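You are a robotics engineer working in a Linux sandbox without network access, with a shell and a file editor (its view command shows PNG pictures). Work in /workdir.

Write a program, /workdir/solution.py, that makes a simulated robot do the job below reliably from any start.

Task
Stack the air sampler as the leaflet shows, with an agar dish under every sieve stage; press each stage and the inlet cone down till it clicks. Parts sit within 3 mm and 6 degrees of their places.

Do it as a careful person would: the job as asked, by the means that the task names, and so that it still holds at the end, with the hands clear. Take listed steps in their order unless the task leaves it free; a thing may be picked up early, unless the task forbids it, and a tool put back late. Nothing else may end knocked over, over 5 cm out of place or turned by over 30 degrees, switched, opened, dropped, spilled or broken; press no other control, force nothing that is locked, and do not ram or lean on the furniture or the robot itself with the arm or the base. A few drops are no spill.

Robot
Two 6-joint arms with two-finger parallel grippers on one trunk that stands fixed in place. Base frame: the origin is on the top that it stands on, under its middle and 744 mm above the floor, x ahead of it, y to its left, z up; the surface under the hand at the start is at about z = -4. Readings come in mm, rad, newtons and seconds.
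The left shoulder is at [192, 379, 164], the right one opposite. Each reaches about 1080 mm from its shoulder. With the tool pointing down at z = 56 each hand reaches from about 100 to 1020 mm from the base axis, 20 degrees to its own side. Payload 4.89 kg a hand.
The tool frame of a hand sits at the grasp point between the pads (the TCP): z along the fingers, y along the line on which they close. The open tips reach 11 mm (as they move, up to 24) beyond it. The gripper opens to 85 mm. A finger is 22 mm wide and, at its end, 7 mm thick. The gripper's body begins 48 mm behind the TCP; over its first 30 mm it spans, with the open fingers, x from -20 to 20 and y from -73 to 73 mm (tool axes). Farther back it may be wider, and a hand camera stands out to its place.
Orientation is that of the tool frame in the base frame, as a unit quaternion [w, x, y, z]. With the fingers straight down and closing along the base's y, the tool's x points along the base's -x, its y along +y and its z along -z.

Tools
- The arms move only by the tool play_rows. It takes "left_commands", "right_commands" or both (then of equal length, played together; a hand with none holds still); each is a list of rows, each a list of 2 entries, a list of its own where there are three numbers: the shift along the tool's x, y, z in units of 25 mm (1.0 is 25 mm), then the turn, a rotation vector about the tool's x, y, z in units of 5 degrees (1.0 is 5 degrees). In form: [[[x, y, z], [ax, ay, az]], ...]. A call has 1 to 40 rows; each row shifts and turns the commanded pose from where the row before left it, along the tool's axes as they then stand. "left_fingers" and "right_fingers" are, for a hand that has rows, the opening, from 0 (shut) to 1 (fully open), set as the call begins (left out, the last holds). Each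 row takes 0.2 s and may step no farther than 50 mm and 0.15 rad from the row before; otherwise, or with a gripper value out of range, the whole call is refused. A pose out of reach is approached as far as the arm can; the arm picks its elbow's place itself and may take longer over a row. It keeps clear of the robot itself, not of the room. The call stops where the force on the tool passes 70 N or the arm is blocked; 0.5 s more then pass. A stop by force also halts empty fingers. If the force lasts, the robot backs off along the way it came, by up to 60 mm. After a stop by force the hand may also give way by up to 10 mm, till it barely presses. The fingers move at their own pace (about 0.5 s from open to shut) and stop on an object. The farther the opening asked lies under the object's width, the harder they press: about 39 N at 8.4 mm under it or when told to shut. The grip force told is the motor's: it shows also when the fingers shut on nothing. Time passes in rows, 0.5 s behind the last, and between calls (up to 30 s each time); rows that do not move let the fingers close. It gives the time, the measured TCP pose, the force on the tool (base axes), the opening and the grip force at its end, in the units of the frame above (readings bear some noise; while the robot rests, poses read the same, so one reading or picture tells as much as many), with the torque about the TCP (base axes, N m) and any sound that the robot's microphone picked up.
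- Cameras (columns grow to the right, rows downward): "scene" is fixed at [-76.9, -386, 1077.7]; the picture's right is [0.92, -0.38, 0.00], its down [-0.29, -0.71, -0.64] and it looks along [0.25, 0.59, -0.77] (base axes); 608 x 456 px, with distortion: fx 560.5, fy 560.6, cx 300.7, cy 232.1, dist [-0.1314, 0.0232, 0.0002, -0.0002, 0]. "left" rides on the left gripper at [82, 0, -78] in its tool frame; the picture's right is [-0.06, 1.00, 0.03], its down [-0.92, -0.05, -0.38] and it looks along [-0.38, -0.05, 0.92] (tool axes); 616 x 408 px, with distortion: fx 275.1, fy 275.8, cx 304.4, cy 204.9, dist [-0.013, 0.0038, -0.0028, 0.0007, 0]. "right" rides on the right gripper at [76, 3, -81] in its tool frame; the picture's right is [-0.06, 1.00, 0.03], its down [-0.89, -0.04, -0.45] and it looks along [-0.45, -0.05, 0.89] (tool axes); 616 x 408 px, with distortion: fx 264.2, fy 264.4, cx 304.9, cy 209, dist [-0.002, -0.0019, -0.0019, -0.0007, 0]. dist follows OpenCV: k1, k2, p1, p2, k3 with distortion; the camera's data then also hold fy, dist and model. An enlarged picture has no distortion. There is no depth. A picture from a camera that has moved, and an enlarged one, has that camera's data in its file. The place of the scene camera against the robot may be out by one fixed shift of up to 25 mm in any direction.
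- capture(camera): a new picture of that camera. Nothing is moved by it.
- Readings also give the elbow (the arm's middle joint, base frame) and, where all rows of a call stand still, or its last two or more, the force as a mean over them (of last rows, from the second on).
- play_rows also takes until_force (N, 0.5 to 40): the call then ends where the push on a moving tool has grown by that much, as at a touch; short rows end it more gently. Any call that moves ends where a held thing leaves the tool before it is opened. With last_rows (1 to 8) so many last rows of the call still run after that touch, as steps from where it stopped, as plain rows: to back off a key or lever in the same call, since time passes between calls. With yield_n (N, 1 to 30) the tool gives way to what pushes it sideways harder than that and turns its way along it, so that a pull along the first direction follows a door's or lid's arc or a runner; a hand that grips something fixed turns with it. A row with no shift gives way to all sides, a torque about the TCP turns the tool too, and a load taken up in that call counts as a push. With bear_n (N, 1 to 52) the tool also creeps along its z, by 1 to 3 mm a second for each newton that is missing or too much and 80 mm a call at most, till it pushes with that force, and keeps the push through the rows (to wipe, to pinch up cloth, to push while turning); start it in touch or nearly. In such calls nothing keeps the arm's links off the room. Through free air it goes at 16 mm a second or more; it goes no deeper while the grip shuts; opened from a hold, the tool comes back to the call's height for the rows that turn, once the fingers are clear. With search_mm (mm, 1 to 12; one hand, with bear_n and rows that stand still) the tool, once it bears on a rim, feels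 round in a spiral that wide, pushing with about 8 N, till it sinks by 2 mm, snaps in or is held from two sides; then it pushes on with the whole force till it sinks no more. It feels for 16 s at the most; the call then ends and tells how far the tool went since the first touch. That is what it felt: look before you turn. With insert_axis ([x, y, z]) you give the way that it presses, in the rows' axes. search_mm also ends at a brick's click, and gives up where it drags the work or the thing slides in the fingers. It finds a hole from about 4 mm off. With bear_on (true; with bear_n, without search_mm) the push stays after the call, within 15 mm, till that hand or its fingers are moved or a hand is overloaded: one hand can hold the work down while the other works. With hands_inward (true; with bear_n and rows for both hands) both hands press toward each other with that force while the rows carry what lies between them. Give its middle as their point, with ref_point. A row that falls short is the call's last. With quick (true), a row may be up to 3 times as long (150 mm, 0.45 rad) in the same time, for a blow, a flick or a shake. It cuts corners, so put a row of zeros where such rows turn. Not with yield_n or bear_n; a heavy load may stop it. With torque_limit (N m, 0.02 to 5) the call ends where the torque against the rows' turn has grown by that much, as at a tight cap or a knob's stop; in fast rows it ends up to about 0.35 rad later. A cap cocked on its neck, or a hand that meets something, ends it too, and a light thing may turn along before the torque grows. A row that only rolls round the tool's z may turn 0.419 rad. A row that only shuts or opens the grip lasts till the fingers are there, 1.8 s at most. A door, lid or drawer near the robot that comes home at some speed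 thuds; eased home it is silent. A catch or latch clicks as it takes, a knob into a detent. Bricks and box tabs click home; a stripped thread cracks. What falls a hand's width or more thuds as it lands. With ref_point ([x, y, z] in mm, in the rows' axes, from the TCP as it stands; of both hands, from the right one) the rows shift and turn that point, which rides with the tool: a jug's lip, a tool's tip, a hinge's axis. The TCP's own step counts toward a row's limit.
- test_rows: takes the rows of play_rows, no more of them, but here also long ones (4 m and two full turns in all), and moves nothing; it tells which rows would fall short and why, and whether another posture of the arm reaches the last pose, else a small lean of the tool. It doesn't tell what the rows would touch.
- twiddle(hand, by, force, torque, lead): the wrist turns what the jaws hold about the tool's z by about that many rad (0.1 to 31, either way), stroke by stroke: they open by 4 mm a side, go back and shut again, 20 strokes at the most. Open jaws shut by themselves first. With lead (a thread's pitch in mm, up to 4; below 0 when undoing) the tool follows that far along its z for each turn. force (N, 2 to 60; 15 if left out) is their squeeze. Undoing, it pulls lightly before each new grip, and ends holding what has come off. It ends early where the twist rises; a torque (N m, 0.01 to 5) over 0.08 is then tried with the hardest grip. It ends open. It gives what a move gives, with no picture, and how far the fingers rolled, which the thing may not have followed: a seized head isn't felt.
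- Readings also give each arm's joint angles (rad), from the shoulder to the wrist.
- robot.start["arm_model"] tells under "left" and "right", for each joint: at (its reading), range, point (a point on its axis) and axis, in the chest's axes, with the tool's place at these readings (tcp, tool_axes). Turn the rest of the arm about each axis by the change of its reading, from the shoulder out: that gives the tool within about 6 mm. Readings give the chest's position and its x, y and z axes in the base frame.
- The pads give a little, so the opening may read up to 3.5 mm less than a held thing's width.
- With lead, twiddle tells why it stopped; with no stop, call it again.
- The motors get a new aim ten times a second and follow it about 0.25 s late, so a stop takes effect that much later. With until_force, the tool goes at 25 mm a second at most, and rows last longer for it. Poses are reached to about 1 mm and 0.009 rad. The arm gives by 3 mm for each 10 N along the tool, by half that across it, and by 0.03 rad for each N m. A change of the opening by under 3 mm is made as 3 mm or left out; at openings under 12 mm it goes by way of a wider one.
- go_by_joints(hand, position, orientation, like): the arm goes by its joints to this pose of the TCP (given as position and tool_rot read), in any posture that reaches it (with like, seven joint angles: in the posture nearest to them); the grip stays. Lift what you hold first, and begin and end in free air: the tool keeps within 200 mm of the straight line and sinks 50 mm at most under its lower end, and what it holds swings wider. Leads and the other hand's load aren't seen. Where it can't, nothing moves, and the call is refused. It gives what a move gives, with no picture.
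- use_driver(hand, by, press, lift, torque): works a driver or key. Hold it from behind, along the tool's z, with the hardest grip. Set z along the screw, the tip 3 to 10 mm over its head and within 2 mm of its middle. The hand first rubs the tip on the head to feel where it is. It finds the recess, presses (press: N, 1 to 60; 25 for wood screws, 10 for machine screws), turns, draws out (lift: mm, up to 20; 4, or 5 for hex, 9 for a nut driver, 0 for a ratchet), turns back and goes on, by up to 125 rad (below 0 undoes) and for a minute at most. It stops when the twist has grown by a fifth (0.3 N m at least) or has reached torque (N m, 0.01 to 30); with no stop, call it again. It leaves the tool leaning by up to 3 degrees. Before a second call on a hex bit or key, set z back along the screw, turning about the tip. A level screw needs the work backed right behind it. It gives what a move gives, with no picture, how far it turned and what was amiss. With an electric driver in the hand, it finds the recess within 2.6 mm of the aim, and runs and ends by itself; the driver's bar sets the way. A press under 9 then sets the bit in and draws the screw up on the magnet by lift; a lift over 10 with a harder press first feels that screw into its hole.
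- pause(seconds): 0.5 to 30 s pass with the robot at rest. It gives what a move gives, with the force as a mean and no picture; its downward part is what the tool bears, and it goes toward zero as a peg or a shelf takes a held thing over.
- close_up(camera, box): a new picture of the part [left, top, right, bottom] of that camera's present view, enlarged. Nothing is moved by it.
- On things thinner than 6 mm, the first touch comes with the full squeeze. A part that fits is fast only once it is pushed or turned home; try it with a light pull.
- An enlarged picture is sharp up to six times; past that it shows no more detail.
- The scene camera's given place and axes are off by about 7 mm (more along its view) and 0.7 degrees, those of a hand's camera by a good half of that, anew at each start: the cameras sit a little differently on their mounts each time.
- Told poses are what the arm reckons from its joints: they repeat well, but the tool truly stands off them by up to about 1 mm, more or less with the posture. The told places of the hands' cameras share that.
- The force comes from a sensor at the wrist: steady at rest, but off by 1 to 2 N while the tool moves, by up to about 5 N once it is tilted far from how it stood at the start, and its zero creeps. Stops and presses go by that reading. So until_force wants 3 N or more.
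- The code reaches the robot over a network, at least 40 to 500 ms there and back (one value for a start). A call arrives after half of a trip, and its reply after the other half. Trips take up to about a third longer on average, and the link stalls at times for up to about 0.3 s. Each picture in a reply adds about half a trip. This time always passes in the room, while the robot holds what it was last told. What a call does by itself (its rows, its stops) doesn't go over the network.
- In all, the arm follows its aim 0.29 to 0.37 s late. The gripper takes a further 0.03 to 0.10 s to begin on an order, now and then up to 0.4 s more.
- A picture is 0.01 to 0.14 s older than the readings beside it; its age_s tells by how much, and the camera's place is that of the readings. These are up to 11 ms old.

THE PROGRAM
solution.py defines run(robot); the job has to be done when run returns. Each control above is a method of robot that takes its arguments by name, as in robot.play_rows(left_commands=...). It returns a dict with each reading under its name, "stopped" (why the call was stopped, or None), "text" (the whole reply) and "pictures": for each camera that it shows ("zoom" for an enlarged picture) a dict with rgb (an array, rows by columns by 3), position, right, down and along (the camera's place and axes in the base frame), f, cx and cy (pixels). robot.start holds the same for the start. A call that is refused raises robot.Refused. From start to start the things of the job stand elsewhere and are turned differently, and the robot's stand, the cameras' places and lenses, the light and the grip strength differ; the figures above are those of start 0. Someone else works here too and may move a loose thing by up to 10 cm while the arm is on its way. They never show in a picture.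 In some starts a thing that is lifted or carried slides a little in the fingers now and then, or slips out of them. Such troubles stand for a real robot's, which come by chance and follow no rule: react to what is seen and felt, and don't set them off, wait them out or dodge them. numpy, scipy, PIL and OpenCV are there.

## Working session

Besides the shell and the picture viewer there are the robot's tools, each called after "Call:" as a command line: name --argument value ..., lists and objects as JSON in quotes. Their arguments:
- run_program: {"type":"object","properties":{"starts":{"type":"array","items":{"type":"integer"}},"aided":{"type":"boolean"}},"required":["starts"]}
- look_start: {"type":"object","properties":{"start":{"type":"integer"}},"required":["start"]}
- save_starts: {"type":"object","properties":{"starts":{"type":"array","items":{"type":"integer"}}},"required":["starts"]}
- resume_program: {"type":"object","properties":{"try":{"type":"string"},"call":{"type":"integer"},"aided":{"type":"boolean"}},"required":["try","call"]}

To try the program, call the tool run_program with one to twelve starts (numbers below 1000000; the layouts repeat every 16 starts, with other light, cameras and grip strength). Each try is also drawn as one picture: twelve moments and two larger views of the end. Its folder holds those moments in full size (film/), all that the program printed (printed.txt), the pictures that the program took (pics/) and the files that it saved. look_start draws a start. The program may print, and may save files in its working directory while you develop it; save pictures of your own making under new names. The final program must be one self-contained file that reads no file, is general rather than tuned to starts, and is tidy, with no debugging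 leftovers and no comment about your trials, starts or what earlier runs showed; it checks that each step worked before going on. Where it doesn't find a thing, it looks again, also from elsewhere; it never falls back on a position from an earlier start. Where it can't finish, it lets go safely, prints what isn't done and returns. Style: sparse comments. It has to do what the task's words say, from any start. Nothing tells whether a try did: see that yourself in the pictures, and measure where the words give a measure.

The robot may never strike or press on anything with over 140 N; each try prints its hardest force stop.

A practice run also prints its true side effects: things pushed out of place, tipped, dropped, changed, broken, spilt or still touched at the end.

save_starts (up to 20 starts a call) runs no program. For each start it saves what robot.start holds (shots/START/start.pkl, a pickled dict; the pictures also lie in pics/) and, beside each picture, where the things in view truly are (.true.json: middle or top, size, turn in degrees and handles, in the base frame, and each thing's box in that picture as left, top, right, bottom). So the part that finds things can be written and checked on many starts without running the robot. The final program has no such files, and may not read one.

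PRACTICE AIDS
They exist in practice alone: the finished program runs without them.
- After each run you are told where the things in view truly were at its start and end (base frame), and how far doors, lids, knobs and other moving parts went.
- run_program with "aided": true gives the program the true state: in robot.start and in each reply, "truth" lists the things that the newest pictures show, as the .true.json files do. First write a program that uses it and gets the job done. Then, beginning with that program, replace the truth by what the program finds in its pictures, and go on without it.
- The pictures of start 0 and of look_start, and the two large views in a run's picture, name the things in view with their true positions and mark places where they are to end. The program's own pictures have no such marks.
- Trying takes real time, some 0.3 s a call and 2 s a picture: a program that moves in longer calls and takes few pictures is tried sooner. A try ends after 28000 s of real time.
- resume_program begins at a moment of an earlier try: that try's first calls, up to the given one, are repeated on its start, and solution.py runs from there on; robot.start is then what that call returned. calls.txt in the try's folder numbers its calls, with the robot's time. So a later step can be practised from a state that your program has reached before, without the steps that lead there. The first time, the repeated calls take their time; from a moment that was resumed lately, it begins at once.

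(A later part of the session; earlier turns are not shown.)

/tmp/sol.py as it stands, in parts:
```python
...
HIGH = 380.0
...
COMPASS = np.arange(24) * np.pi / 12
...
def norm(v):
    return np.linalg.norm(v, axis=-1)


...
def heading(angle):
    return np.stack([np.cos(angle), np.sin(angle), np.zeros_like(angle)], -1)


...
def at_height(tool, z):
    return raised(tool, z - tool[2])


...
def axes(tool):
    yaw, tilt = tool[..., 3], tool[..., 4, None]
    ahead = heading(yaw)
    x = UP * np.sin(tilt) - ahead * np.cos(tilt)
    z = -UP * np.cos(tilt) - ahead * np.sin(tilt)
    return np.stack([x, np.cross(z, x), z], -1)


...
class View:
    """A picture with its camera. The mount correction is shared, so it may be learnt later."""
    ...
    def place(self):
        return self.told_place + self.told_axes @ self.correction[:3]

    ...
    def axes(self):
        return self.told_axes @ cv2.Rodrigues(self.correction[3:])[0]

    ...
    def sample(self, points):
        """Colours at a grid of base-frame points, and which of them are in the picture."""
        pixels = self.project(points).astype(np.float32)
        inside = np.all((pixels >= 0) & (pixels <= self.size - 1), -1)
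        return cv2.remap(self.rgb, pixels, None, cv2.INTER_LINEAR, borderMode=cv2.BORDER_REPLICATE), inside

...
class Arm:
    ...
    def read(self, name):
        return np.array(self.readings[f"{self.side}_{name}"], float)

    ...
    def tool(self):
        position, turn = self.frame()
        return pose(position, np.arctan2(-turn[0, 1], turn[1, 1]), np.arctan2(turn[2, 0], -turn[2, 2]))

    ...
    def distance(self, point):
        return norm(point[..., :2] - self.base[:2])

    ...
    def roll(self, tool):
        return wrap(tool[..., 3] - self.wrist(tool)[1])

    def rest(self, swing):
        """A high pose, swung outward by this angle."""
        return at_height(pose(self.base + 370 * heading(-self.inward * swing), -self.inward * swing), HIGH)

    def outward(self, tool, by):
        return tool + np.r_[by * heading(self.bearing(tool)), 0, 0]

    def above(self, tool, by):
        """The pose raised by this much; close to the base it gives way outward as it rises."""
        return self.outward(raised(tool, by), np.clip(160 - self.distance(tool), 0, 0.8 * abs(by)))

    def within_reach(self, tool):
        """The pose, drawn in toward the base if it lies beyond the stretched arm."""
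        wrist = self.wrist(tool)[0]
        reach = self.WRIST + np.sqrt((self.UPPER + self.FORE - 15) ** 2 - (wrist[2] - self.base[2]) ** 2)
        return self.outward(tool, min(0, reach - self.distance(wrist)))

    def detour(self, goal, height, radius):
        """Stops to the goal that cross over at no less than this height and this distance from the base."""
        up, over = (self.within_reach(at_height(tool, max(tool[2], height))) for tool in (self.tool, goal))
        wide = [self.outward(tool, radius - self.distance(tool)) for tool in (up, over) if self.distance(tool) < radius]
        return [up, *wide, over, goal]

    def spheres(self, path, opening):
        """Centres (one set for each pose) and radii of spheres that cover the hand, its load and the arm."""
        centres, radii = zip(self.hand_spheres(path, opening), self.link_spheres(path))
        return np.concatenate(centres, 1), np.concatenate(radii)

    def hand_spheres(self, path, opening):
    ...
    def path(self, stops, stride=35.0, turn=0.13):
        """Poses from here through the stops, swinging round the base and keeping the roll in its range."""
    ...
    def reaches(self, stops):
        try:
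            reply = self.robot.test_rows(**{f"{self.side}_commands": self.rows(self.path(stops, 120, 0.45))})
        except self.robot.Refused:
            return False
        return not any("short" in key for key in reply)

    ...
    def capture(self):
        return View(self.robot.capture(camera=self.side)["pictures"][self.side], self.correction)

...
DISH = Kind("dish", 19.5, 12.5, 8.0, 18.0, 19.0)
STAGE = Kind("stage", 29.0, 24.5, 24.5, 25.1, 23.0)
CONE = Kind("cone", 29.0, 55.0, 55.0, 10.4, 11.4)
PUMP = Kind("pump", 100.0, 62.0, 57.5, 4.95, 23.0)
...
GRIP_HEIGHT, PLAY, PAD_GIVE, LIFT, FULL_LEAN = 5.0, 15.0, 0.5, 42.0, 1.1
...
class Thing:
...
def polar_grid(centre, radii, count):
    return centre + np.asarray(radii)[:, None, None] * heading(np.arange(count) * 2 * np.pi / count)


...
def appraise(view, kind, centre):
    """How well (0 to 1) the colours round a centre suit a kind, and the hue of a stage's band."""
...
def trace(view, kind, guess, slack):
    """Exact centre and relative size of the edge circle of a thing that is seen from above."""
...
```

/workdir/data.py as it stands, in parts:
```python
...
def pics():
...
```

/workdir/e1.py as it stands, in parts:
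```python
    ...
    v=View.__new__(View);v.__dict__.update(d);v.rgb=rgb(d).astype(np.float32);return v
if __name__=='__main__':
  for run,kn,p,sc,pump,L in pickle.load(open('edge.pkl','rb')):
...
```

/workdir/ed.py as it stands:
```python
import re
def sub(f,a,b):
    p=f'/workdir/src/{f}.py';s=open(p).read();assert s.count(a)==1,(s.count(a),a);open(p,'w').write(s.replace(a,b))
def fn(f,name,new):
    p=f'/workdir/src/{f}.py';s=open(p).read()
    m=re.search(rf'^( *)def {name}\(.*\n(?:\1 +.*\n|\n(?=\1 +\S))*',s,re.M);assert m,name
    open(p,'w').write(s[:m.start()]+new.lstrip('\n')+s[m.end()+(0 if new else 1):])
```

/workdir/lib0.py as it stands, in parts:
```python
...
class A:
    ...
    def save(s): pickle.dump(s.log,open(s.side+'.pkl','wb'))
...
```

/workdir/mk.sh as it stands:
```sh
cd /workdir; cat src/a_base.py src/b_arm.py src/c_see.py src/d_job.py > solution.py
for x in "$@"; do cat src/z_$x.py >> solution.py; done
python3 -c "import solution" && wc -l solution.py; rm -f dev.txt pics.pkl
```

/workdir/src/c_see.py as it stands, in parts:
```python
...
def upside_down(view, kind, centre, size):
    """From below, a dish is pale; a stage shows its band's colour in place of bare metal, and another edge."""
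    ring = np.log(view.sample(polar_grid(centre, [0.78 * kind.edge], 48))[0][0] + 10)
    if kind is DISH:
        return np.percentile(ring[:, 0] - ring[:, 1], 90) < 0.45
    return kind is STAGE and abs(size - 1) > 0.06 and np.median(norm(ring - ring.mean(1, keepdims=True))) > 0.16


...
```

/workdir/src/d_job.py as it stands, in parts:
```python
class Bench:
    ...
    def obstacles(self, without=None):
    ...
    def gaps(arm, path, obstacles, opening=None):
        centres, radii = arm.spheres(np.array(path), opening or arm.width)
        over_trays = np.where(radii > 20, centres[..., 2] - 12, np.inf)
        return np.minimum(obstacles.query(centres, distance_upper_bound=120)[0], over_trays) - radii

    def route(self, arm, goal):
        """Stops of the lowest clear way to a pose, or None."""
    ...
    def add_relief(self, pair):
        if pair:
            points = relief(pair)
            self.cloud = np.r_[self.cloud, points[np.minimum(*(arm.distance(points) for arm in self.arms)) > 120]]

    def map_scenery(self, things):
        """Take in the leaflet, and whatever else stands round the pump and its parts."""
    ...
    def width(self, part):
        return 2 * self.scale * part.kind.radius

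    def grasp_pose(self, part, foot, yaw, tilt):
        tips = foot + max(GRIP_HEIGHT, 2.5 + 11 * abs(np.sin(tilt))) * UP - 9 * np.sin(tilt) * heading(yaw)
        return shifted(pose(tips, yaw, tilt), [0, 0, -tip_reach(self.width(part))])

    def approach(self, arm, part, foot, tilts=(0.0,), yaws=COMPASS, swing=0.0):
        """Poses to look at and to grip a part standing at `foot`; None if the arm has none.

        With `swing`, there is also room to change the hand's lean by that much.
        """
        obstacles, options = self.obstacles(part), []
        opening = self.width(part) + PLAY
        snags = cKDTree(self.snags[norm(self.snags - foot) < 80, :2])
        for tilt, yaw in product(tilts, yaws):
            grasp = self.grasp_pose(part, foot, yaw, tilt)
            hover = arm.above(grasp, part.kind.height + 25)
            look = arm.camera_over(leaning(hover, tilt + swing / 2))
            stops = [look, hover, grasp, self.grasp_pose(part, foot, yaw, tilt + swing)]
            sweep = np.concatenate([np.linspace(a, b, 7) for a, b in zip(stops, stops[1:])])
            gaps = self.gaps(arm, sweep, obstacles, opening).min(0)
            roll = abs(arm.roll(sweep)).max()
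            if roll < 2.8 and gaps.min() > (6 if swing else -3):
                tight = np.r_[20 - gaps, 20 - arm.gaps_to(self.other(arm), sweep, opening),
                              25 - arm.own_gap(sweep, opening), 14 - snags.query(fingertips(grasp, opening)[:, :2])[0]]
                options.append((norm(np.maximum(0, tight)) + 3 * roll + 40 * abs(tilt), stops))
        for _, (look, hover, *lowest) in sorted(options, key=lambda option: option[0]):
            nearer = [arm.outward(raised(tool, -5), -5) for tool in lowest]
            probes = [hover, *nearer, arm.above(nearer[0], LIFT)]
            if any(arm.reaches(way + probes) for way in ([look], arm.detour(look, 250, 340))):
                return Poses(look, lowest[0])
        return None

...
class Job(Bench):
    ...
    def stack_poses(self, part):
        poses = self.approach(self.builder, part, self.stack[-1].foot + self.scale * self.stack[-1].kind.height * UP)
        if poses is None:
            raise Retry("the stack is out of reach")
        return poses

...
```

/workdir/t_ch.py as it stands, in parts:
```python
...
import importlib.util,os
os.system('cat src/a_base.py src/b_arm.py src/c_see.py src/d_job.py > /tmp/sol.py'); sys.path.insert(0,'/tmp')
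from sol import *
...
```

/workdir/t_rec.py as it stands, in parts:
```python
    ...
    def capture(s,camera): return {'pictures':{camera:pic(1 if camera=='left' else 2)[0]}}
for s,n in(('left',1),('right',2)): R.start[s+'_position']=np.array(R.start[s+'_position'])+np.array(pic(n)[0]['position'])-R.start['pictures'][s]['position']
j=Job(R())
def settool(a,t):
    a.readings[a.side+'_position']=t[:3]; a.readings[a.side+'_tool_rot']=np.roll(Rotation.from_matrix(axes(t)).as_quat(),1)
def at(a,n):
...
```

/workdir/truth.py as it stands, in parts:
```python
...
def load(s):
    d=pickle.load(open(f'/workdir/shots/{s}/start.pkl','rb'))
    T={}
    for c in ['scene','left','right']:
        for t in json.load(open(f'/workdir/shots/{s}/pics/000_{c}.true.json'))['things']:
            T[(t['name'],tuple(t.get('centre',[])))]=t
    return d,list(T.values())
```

```bash
cd /workdir && cat > t_route.py <<'E'
import pickle,json,numpy as np,cv2,sys,os
os.system('cat src/a_base.py src/b_arm.py src/c_see.py src/d_job.py > /tmp/sol.py'); sys.path.insert(0,'/tmp')
from sol import *
np.set_printoptions(precision=2,suppress=True,linewidth=200)
D='runs/040_start516/pics/'
def pic(n):
    p=json.load(open(D+n+'.json'));p['rgb']=cv2.imread(D+n+'.png')[...,::-1];return p
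class R:
    start=pickle.load(open('shots/516/start.pkl','rb'))
    class Refused(Exception):pass
    def capture(s,camera): return {'pictures':{camera:pic({'left':'001_left','right':'002_right'}[camera])}}
    def test_rows(s,**k): return {}
j=Job(R());L,Rr=j.arms
def put(a,tool):
    a.readings[a.side+'_position']=tool[:3];a.readings[a.side+'_tool_rot']=np.roll(Rotation.from_matrix(axes(tool)).as_quat(),1)
def view(n,a=None):
    a=a or (Rr if 'right' in n else L)
    v=View(pic(n),a.correction);T=v.told_axes@a.lens.told_axes.T
    a.readings[a.side+'_position']=v.told_place-T@a.lens.told_place;a.readings[a.side+'_tool_rot']=np.roll(Rotation.from_matrix(T).as_quat(),1)
    for e in j.arms:
        c,r=e.spheres(e.tool[None],e.width);v.robot_spheres+=zip(c[0],r)
    return v
put(Rr,Rr.rest(0))
pump=Thing(PUMP,np.array([334,445,-2.]))
things=[pump]+[Thing(DISH,np.array([x,y,2.])) for x,y in[(178,210),(182,108),(233,213),(248,119),(332,214),(335,113)]]+[Thing(STAGE,np.array([x,y,2.])) for x,y in[(188,675),(326,802),(212,800),(322,689),(524,749),(391,673)]]+[Thing(CONE,np.array([396,137,2.]))]
names='011_left 014_left 020_right 023_right 029_left 033_left 037_left 040_left 044_left 047_left 051_left 054_left 058_left 061_left 065_left 068_left'.split()
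if os.path.exists('/tmp/scen.npy'): j.scenery=np.load('/tmp/scen.npy')
else:
    for a,b in zip(names[::2],names[1::2]): j.add_relief([view(a),view(b)])
    j.overlook=lambda *a:None
    j.map_scenery(things);np.save('/tmp/scen.npy',j.scenery)
j.scale=.955;j.builder=L
j.stack=[pump]+[Thing(STAGE,np.array([334,445,53+19.*k])) for k in range(5)]+[Thing(DISH,np.array([334,445,149.]))]
red=Thing(STAGE,np.array([596,610,-2.]),name='red');j.loose=[red,things[-1]]
put(Rr,Rr.rest(1))
if __name__=='__main__':
    view('1150_zoom',L);print(L.tool)
    yaw=L.tool[3]
    g=j.grasp_pose(red,red.foot,yaw,0);put(L,L.above(g,LIFT));L.readings['left_gripper_width']=j.width(red);L.load=red
    print('scenery',j.scenery.min(0),j.scenery.max(0),len(j.scenery))
    goal=j.stack_poses(red).look;print(L.tool,goal,j.route(L,goal))
    ob=j.obstacles();ends=j.gaps(L,[L.tool,goal],ob).min(0)
    for z in(150,250,350,420):
        P=L.path(L.detour(goal,z,0),10,.1);G=j.gaps(L,P,ob);bad=G-np.minimum(4,ends-4)
        i,k=np.unravel_index(bad.argmin(),bad.shape);print(z,P[i],k,G[i,k],L.spheres(P[i:i+1],L.width)[0][0,k])
    im=np.full((900,900,3),255,np.uint8)
    for p in j.scenery[np.argsort(j.scenery[:,2])]: cv2.circle(im,(int(900-p[1]),int(900-p[0])),2,(int(255-min(255,p[2])),0,int(min(255,max(0,p[2])))),-1)
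    c,r=L.hand_spheres(L.tool[None],L.width)
    for p,q in zip(c[0],r): cv2.circle(im,(int(900-p[1]),int(900-p[0])),int(q),(0,160,0),1)
    cv2.imwrite('v/a.png',im)
E
rm -f /tmp/scen.npy; python3 t_route.py
```

```text
[653.38 617.51  77.73   0.26   0.12]
scenery [ 320.   -320.     23.94] [ 665.85 1150.    272.26] 1487
[596.   610.    64.92   0.26   0.  ] [392.64 473.08 235.35   0.52   0.11] None
150 [589.16 603.56 153.16   0.27   0.  ] 18 -7.187040458597648 [602.81 555.46 215.16]
250 [596.   610.   133.1    0.26   0.  ] 18 -6.909484426075924 [608.93 561.7  195.1 ]
350 [596.   610.   133.73   0.26   0.  ] 18 -7.036791383198626 [608.93 561.7  195.73]
420 [596.   610.   133.96   0.26   0.  ] 18 -7.077883898996449 [608.93 561.7  195.96]
```

```bash
cd /workdir && cat > /tmp/e.py <<'E'
import sys; sys.path.insert(0,'/workdir')
from ed import *
fn('b_arm','detour','''
    def detour(self, start, goal, height, radius):
        """Stops to the goal that cross over at no less than this height and this distance from the base."""
        up, over = (self.within_reach(at_height(tool, max(tool[2], height))) for tool in (start, goal))
        wide = [self.outward(tool, radius - self.distance(tool)) for tool in (up, over) if self.distance(tool) < radius]
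        return [up, *wide, over, goal]
''')
sub('d_job','arm.detour(look, 250, 340)','arm.detour(arm.tool, look, 250, 340)')
fn('d_job','route','''
    def step_aside(self, arm, tool, obstacles):
        """The pose, at or beside this one, that has the most room above it."""
        def tightness(near):
            column = np.linspace(near, at_height(near, HIGH), 20)
            return norm(np.maximum(0, 20 - self.gaps(arm, column, obstacles).min(0)))

        return min([tool] + [tool + np.r_[40 * heading(angle), 0, 0] for angle in COMPASS[::2]], key=tightness)

    def route(self, arm, goal):
        """Stops of the lowest clear way to a pose, or None."""
        obstacles = self.obstacles()
        at_ends = self.gaps(arm, [arm.tool, goal], obstacles).min(0)
        crossings = list(product(np.arange(min(arm.tool[2], goal[2]) + 20, HIGH + 60, 50), (0, 340)))
        out, back = (self.step_aside(arm, tool, obstacles) for tool in (arm.tool, goal))
        ways = [[goal]] + [arm.detour(arm.tool, goal, *crossing) for crossing in crossings]
        ways += [[out, *arm.detour(out, back, *crossing), goal] for crossing in crossings]
        for margin, stops in product((15, 4), ways):
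            clear = self.gaps(arm, arm.path(stops, 10, 0.1), obstacles) >= np.minimum(margin, at_ends - 4)
            if clear.all() and arm.reaches(stops):
                return stops
        return None
''')
E
python3 /tmp/e.py; sed -i 's/L.detour(goal,z,0)/L.detour(L.tool,goal,z,0)/' t_route.py; python3 t_route.py
cat > /tmp/t2.py <<'E'
import sys; sys.path.insert(0,'/workdir')
from t_route import *
ims=[]
for n in('703_zoom','733_zoom','750_zoom','775_zoom','798_zoom','815_zoom','836_zoom','875_zoom'):
    v=view(n,L);ims.append(cv2.resize(v.rgb[...,::-1],(320,300)))
    for z in(2,-2):
        guess=np.r_[v.place[:2],z+.955*24.5]
        try:
            c,s=trace(v,STAGE,guess,14)
            ring=np.log(v.sample(polar_grid(c,[0.78*25.1],48))[0][0]+10)
            print(n,z,c,round(s/.955,3),appraise(v,STAGE,c),np.median(norm(ring-ring.mean(1,keepdims=True))).round(2))
        except Retry as e: print(n,e)
cv2.imwrite('v/a.png',np.vstack([np.hstack(ims[:4]),np.hstack(ims[4:])]))
E
python3 /tmp/t2.py
```

```text
[653.38 617.51  77.73   0.26   0.12]
scenery [ 320.   -320.     23.94] [ 665.85 1150.    272.26] 1487
[596.   610.    64.92   0.26   0.  ] [392.64 473.08 235.35   0.52   0.11] [array([616.  , 644.64,  64.92,   0.26,   0.  ]), array([616.  , 644.64, 234.92,   0.26,   0.  ]), array([392.64, 473.08, 235.35,   0.52,   0.11]), array([392.64, 473.08, 235.35,   0.52,   0.11]), array([392.64, 473.08, 235.35,   0.52,   0.11])]
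150 [589.16 603.56 153.16   0.27   0.  ] 18 -7.187040458597648 [602.81 555.46 215.16]
250 [596.   610.   133.1    0.26   0.  ] 18 -6.909484426075924 [608.93 561.7  195.1 ]
350 [596.   610.   133.73   0.26   0.  ] 18 -7.036791383198626 [608.93 561.7  195.73]
420 [596.   610.   133.96   0.26   0.  ] 18 -7.077883898996449 [608.93 561.7  195.96]
703_zoom 2 [387.23 670.93  25.4 ] 1.016 (np.float32(1.0), np.float32(357.03867)) 0.05
703_zoom -2 [387.21 670.91  21.4 ] 1.045 (np.float32(1.0), np.float32(356.79733)) 0.03
733_zoom 2 [421.4  586.86  25.4 ] 1.001 (np.float64(0.95), np.float32(180.69017)) 0.9
733_zoom -2 [421.34 586.93  21.4 ] 1.17 (np.float64(0.95), np.float32(180.595)) 0.87
750_zoom 2 [422.24 585.34  25.4 ] 0.996 (np.float64(0.95), np.float32(180.26491)) 1.06
750_zoom -2 [422.16 585.4   21.4 ] 1.028 (np.float64(0.95), np.float32(179.63579)) 1.0
775_zoom 2 [422.05 585.25  25.4 ] 0.996 (np.float64(0.95), np.float32(180.7568)) 1.06
775_zoom -2 [422.   585.27  21.4 ] 1.028 (np.float64(0.95), np.float32(180.96008)) 1.0
798_zoom 2 [507.21 610.43  25.4 ] 1.136 (np.float64(0.95), np.float32(180.9254)) 0.87
798_zoom -2 [506.96 610.57  21.4 ] 1.171 (np.float64(0.95), np.float32(181.0531)) 0.86
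815_zoom 2 [507.12 610.29  25.4 ] 1.137 (np.float64(0.95), np.float32(180.78383)) 0.91
815_zoom -2 [507.06 610.31  21.4 ] 1.172 (np.float64(0.95), np.float32(180.82869)) 0.82
836_zoom 2 [591.09 611.78  25.4 ] 1.142 (np.float64(0.95), np.float32(180.52098)) 0.78
836_zoom -2 [590.8  611.78  21.4 ] 1.175 (np.float64(0.95), np.float32(180.57993)) 0.72
875_zoom 2 [591.7  611.12  25.4 ] 0.991 (np.float32(1.0), np.float32(356.254)) 0.07
875_zoom -2 [591.74 611.26  21.4 ] 1.019 (np.float32(1.0), np.float32(356.2103)) 0.06[ WARN:0@3.289] global loadsave.cpp:1063 imwrite_ Unsupported depth image for selected encoder is fallbacked to CV_8U.
```

View /workdir/v/a.png

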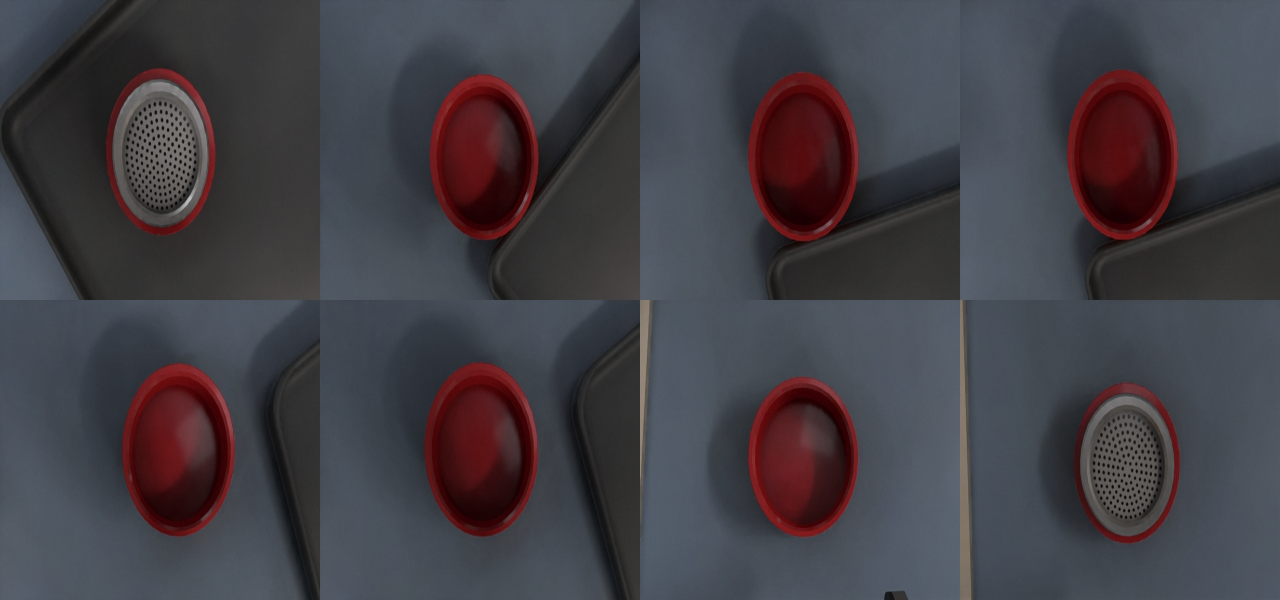

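```bash
cd /workdir && cat > /tmp/t3.py <<'E'
import pickle,numpy as np,cv2,sys,glob,re,os
sys.path.insert(0,'/tmp')
from sol import *
out=[]
for d in sorted(glob.glob('runs/0[23]*/dev.txt')):
    d=os.path.dirname(d)
    if not os.path.exists(d+'/pics.pkl'): continue
    f=open(d+'/pics.pkl','rb');P=[]
    try:
        while 1: P.append(pickle.load(f))
    except Exception: pass
    r=[]
    for m in re.finditer(r'TRACE (\d+) stage \[.*?\] \[(.*?)\] (\S+)',open(d+'/dev.txt').read()):
        try:
            v=View.__new__(View);v.__dict__=dict(P[int(m[1])][1]);v.rgb=cv2.imdecode(v.rgb,1).astype(np.float32)
        except Exception: continue
        c=np.array(m[2].split(),float)
        ring=np.log(v.sample(polar_grid(c,[0.78*25.1],48))[0][0]+10)
        r.append((round(float(np.median(norm(ring-ring.mean(1,keepdims=True)))),2),int(m[1]),float(m[3])))
    if r: print(d,len(r),np.median([x[0] for x in r]),[x for x in r if x[0]>.14])
E
python3 /tmp/t3.py | cut -c1-260
```

```text
runs/020_start0 16 0.05 []
runs/022_start0 4 0.05 []
runs/022_start1 11 0.06 [(0.18, 86, 0.888), (0.34, 88, 0.841), (0.26, 110, 0.875)]
runs/022_start102 13 0.15 [(0.15, 69, 0.927), (0.15, 72, 0.929), (0.42, 97, 1.038), (0.43, 141, 1.037), (0.21, 161, 1.039), (0.39, 171, 1.039), (0.42, 196, 1.038)]
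runs/022_start12 5 0.02 []
runs/022_start15 26 0.06 []
runs/022_start3 23 0.03 []
runs/022_start5 16 0.06 []
runs/022_start8 15 0.1 []
runs/023_start12 26 0.02 [(0.47, 45, 1.085), (0.45, 48, 1.085), (0.46, 55, 1.083), (0.33, 56, 1.067), (0.29, 59, 1.067), (0.28, 60, 1.065)]
runs/024_start1 21 0.06 []
runs/024_start102 20 0.26 [(0.25, 46, 1.04), (0.24, 49, 1.041), (0.23, 50, 1.066), (0.33, 54, 0.909), (0.36, 57, 0.908), (0.19, 58, 1.07), (0.27, 62, 1.041), (0.28, 65, 0.959), (0.2, 66, 1.069), (0.37, 70, 0.907), (0.37, 73, 0.907), (0.2, 74, 1.068), (0.28, 78
runs/024_start14 19 0.04 [(0.36, 52, 1.048), (0.41, 60, 1.044), (0.32, 70, 1.059), (0.2, 71, 0.889)]
runs/024_start15 26 0.06 []
runs/024_start8 13 0.1 []
runs/025_start200 18 0.08 []
runs/025_start201 26 0.02 []
runs/025_start202 23 0.04 []
runs/025_start203 23 0.04 []
runs/025_start204 19 0.06 []
runs/025_start205 18 0.135 []
runs/025_start206 19 0.01 []
runs/025_start207 26 0.06 []
runs/025_start211 18 0.03 []
runs/025_start213 18 0.06 []
runs/025_start214 21 0.06 []
runs/025_start215 19 0.11 []
runs/026_start1 2 0.05 []
runs/026_start15 9 0.04 []
runs/026_start8 2 0.1 []
runs/027_start0 19 0.05 [(0.22, 55, 1.069), (0.22, 58, 1.067), (0.15, 59, 0.874)]
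runs/027_start12 2 0.03 []
runs/027_start7 17 0.06 []
runs/027_start8 16 0.1 []
runs/028_start0 27 0.05 []
runs/028_start12 19 0.02 []
runs/028_start8 18 0.09 []
runs/030_start329 26 0.07 [(0.17, 78, 0.98), (0.17, 79, 0.98), (0.17, 80, 0.973), (0.17, 81, 0.966), (0.17, 82, 0.966), (0.17, 83, 0.966), (0.17, 84, 0.973), (0.17, 85, 0.996)]
runs/035_start406 19 0.03 []
runs/035_start409 11 0.08 []
runs/035_start412 18 0.05 []
runs/035_start415 26 0.04 []
runs/035_start425 26 0.03 []
runs/035_start441 22 0.06 []
runs/037_start406 19 0.03 []
runs/037_start409 30 0.08 []
runs/037_start412 18 0.05 []
runs/037_start414 28 0.04 [(0.16, 85, 0.951), (0.15, 86, 0.951), (0.15, 87, 0.951), (0.15, 88, 0.952), (0.15, 89, 0.952), (0.15, 91, 0.952)]
runs/037_start415 27 0.04 []
runs/037_start431 26 0.09 []
runs/037_start441 28 0.06 []
runs/037_start446 28 0.02 []
runs/037_start457 26 0.07 []
runs/037_start473 26 0.09 []
runs/038_start0 40 0.05 [(0.28, 48, 1.085), (0.28, 97, 1.066), (0.3, 100, 1.066), (0.19, 109, 1.067), (0.36, 116, 1.065), (0.37, 119, 0.932), (0.16, 127, 0.843), (0.24, 128, 1.097), (0.24, 131, 1.098), (0.15, 132, 1.107), (0.33, 137, 1.065), (0.31, 140, 1.064)
runs/038_start12 25 0.02 [(0.29, 42, 1.061), (0.31, 43, 1.06), (0.23, 69, 1.033), (0.23, 72, 1.036), (0.32, 73, 1.06)]
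runs/038_start5 21 0.06 [(0.3, 42, 0.856), (0.2, 49, 1.137), (0.22, 52, 1.137), (0.16, 53, 0.906)]
runs/038_start8 25 0.1 [(0.28, 52, 1.089), (0.33, 107, 1.063), (0.18, 110, 1.064)]
runs/039_start2 33 0.03 [(0.38, 58, 0.975), (0.32, 59, 1.07), (0.46, 91, 0.907), (0.47, 96, 0.906), (0.47, 103, 0.908), (0.4, 104, 1.067), (0.35, 107, 0.983), (0.33, 108, 1.068)]
runs/039_start5 25 0.06 [(0.3, 44, 0.862), (0.28, 95, 1.13), (0.21, 98, 0.892)]
```

```bash
cd /workdir && cat > /tmp/e.py <<'E'
import sys; sys.path.insert(0,'/workdir')
from ed import *
sub('c_see',"""    return kind is STAGE and abs(size - 1) > 0.06 and np.median(norm(ring - ring.mean(1, keepdims=True))) > 0.16
""","""    colourful = np.median(norm(ring - ring.mean(1, keepdims=True)))
    return kind is STAGE and colourful > (0.16 if abs(size - 1) > 0.06 else 0.25)
""")
E
python3 /tmp/e.py; cat > /tmp/t4.py <<'E'
import sys,time; sys.path.insert(0,'/workdir')
from t_route import *
rng=np.random.default_rng(1);n=0;T=0
sc=cKDTree(j.obstacles(red).data[:,:2])
while n<70:
    p=np.r_[rng.uniform([180,0],[760,760]),-2]
    d=sc.query(p[:2])[0]
    if not 32<d<110: continue
    n+=1;red.foot=p;L.load=None;L.readings['left_gripper_width']=70
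    put(L,L.rest(0));look=j.stack_poses(red).look;put(L,look)
    ps=j.approach(L,red,p) or j.approach(L,red,p,[0.3,-0.3,0.55,-0.5,0.8])
    if not ps: print(p,'noapproach');continue
    t=time.time();r=[bool(j.route(L,ps.look))];T+=time.time()-t;put(L,ps.look)
    r+=[bool(j.route(L,L.above(ps.grasp,ps.look[2]-ps.grasp[2])))]
    L.readings['left_gripper_width']=55;L.load=red;put(L,L.above(ps.grasp,LIFT))
    r+=[bool(j.route(L,look))];put(L,look);r+=[bool(j.route(L,L.above(ps.grasp,LIFT)))]
    if not all(r): print(p,ps.grasp[3:],r)
print(T/n)
E
time python3 /tmp/t4.py
```

```text
0.06626522541046143
real	0m48.182s
user	0m41.082s
sys	0m2.980s
```

```bash
cd /workdir && sh mk.sh && awk 'length>120' solution.py; cp solution.py solution_v41.py
```

```text
1332 solution.py
```

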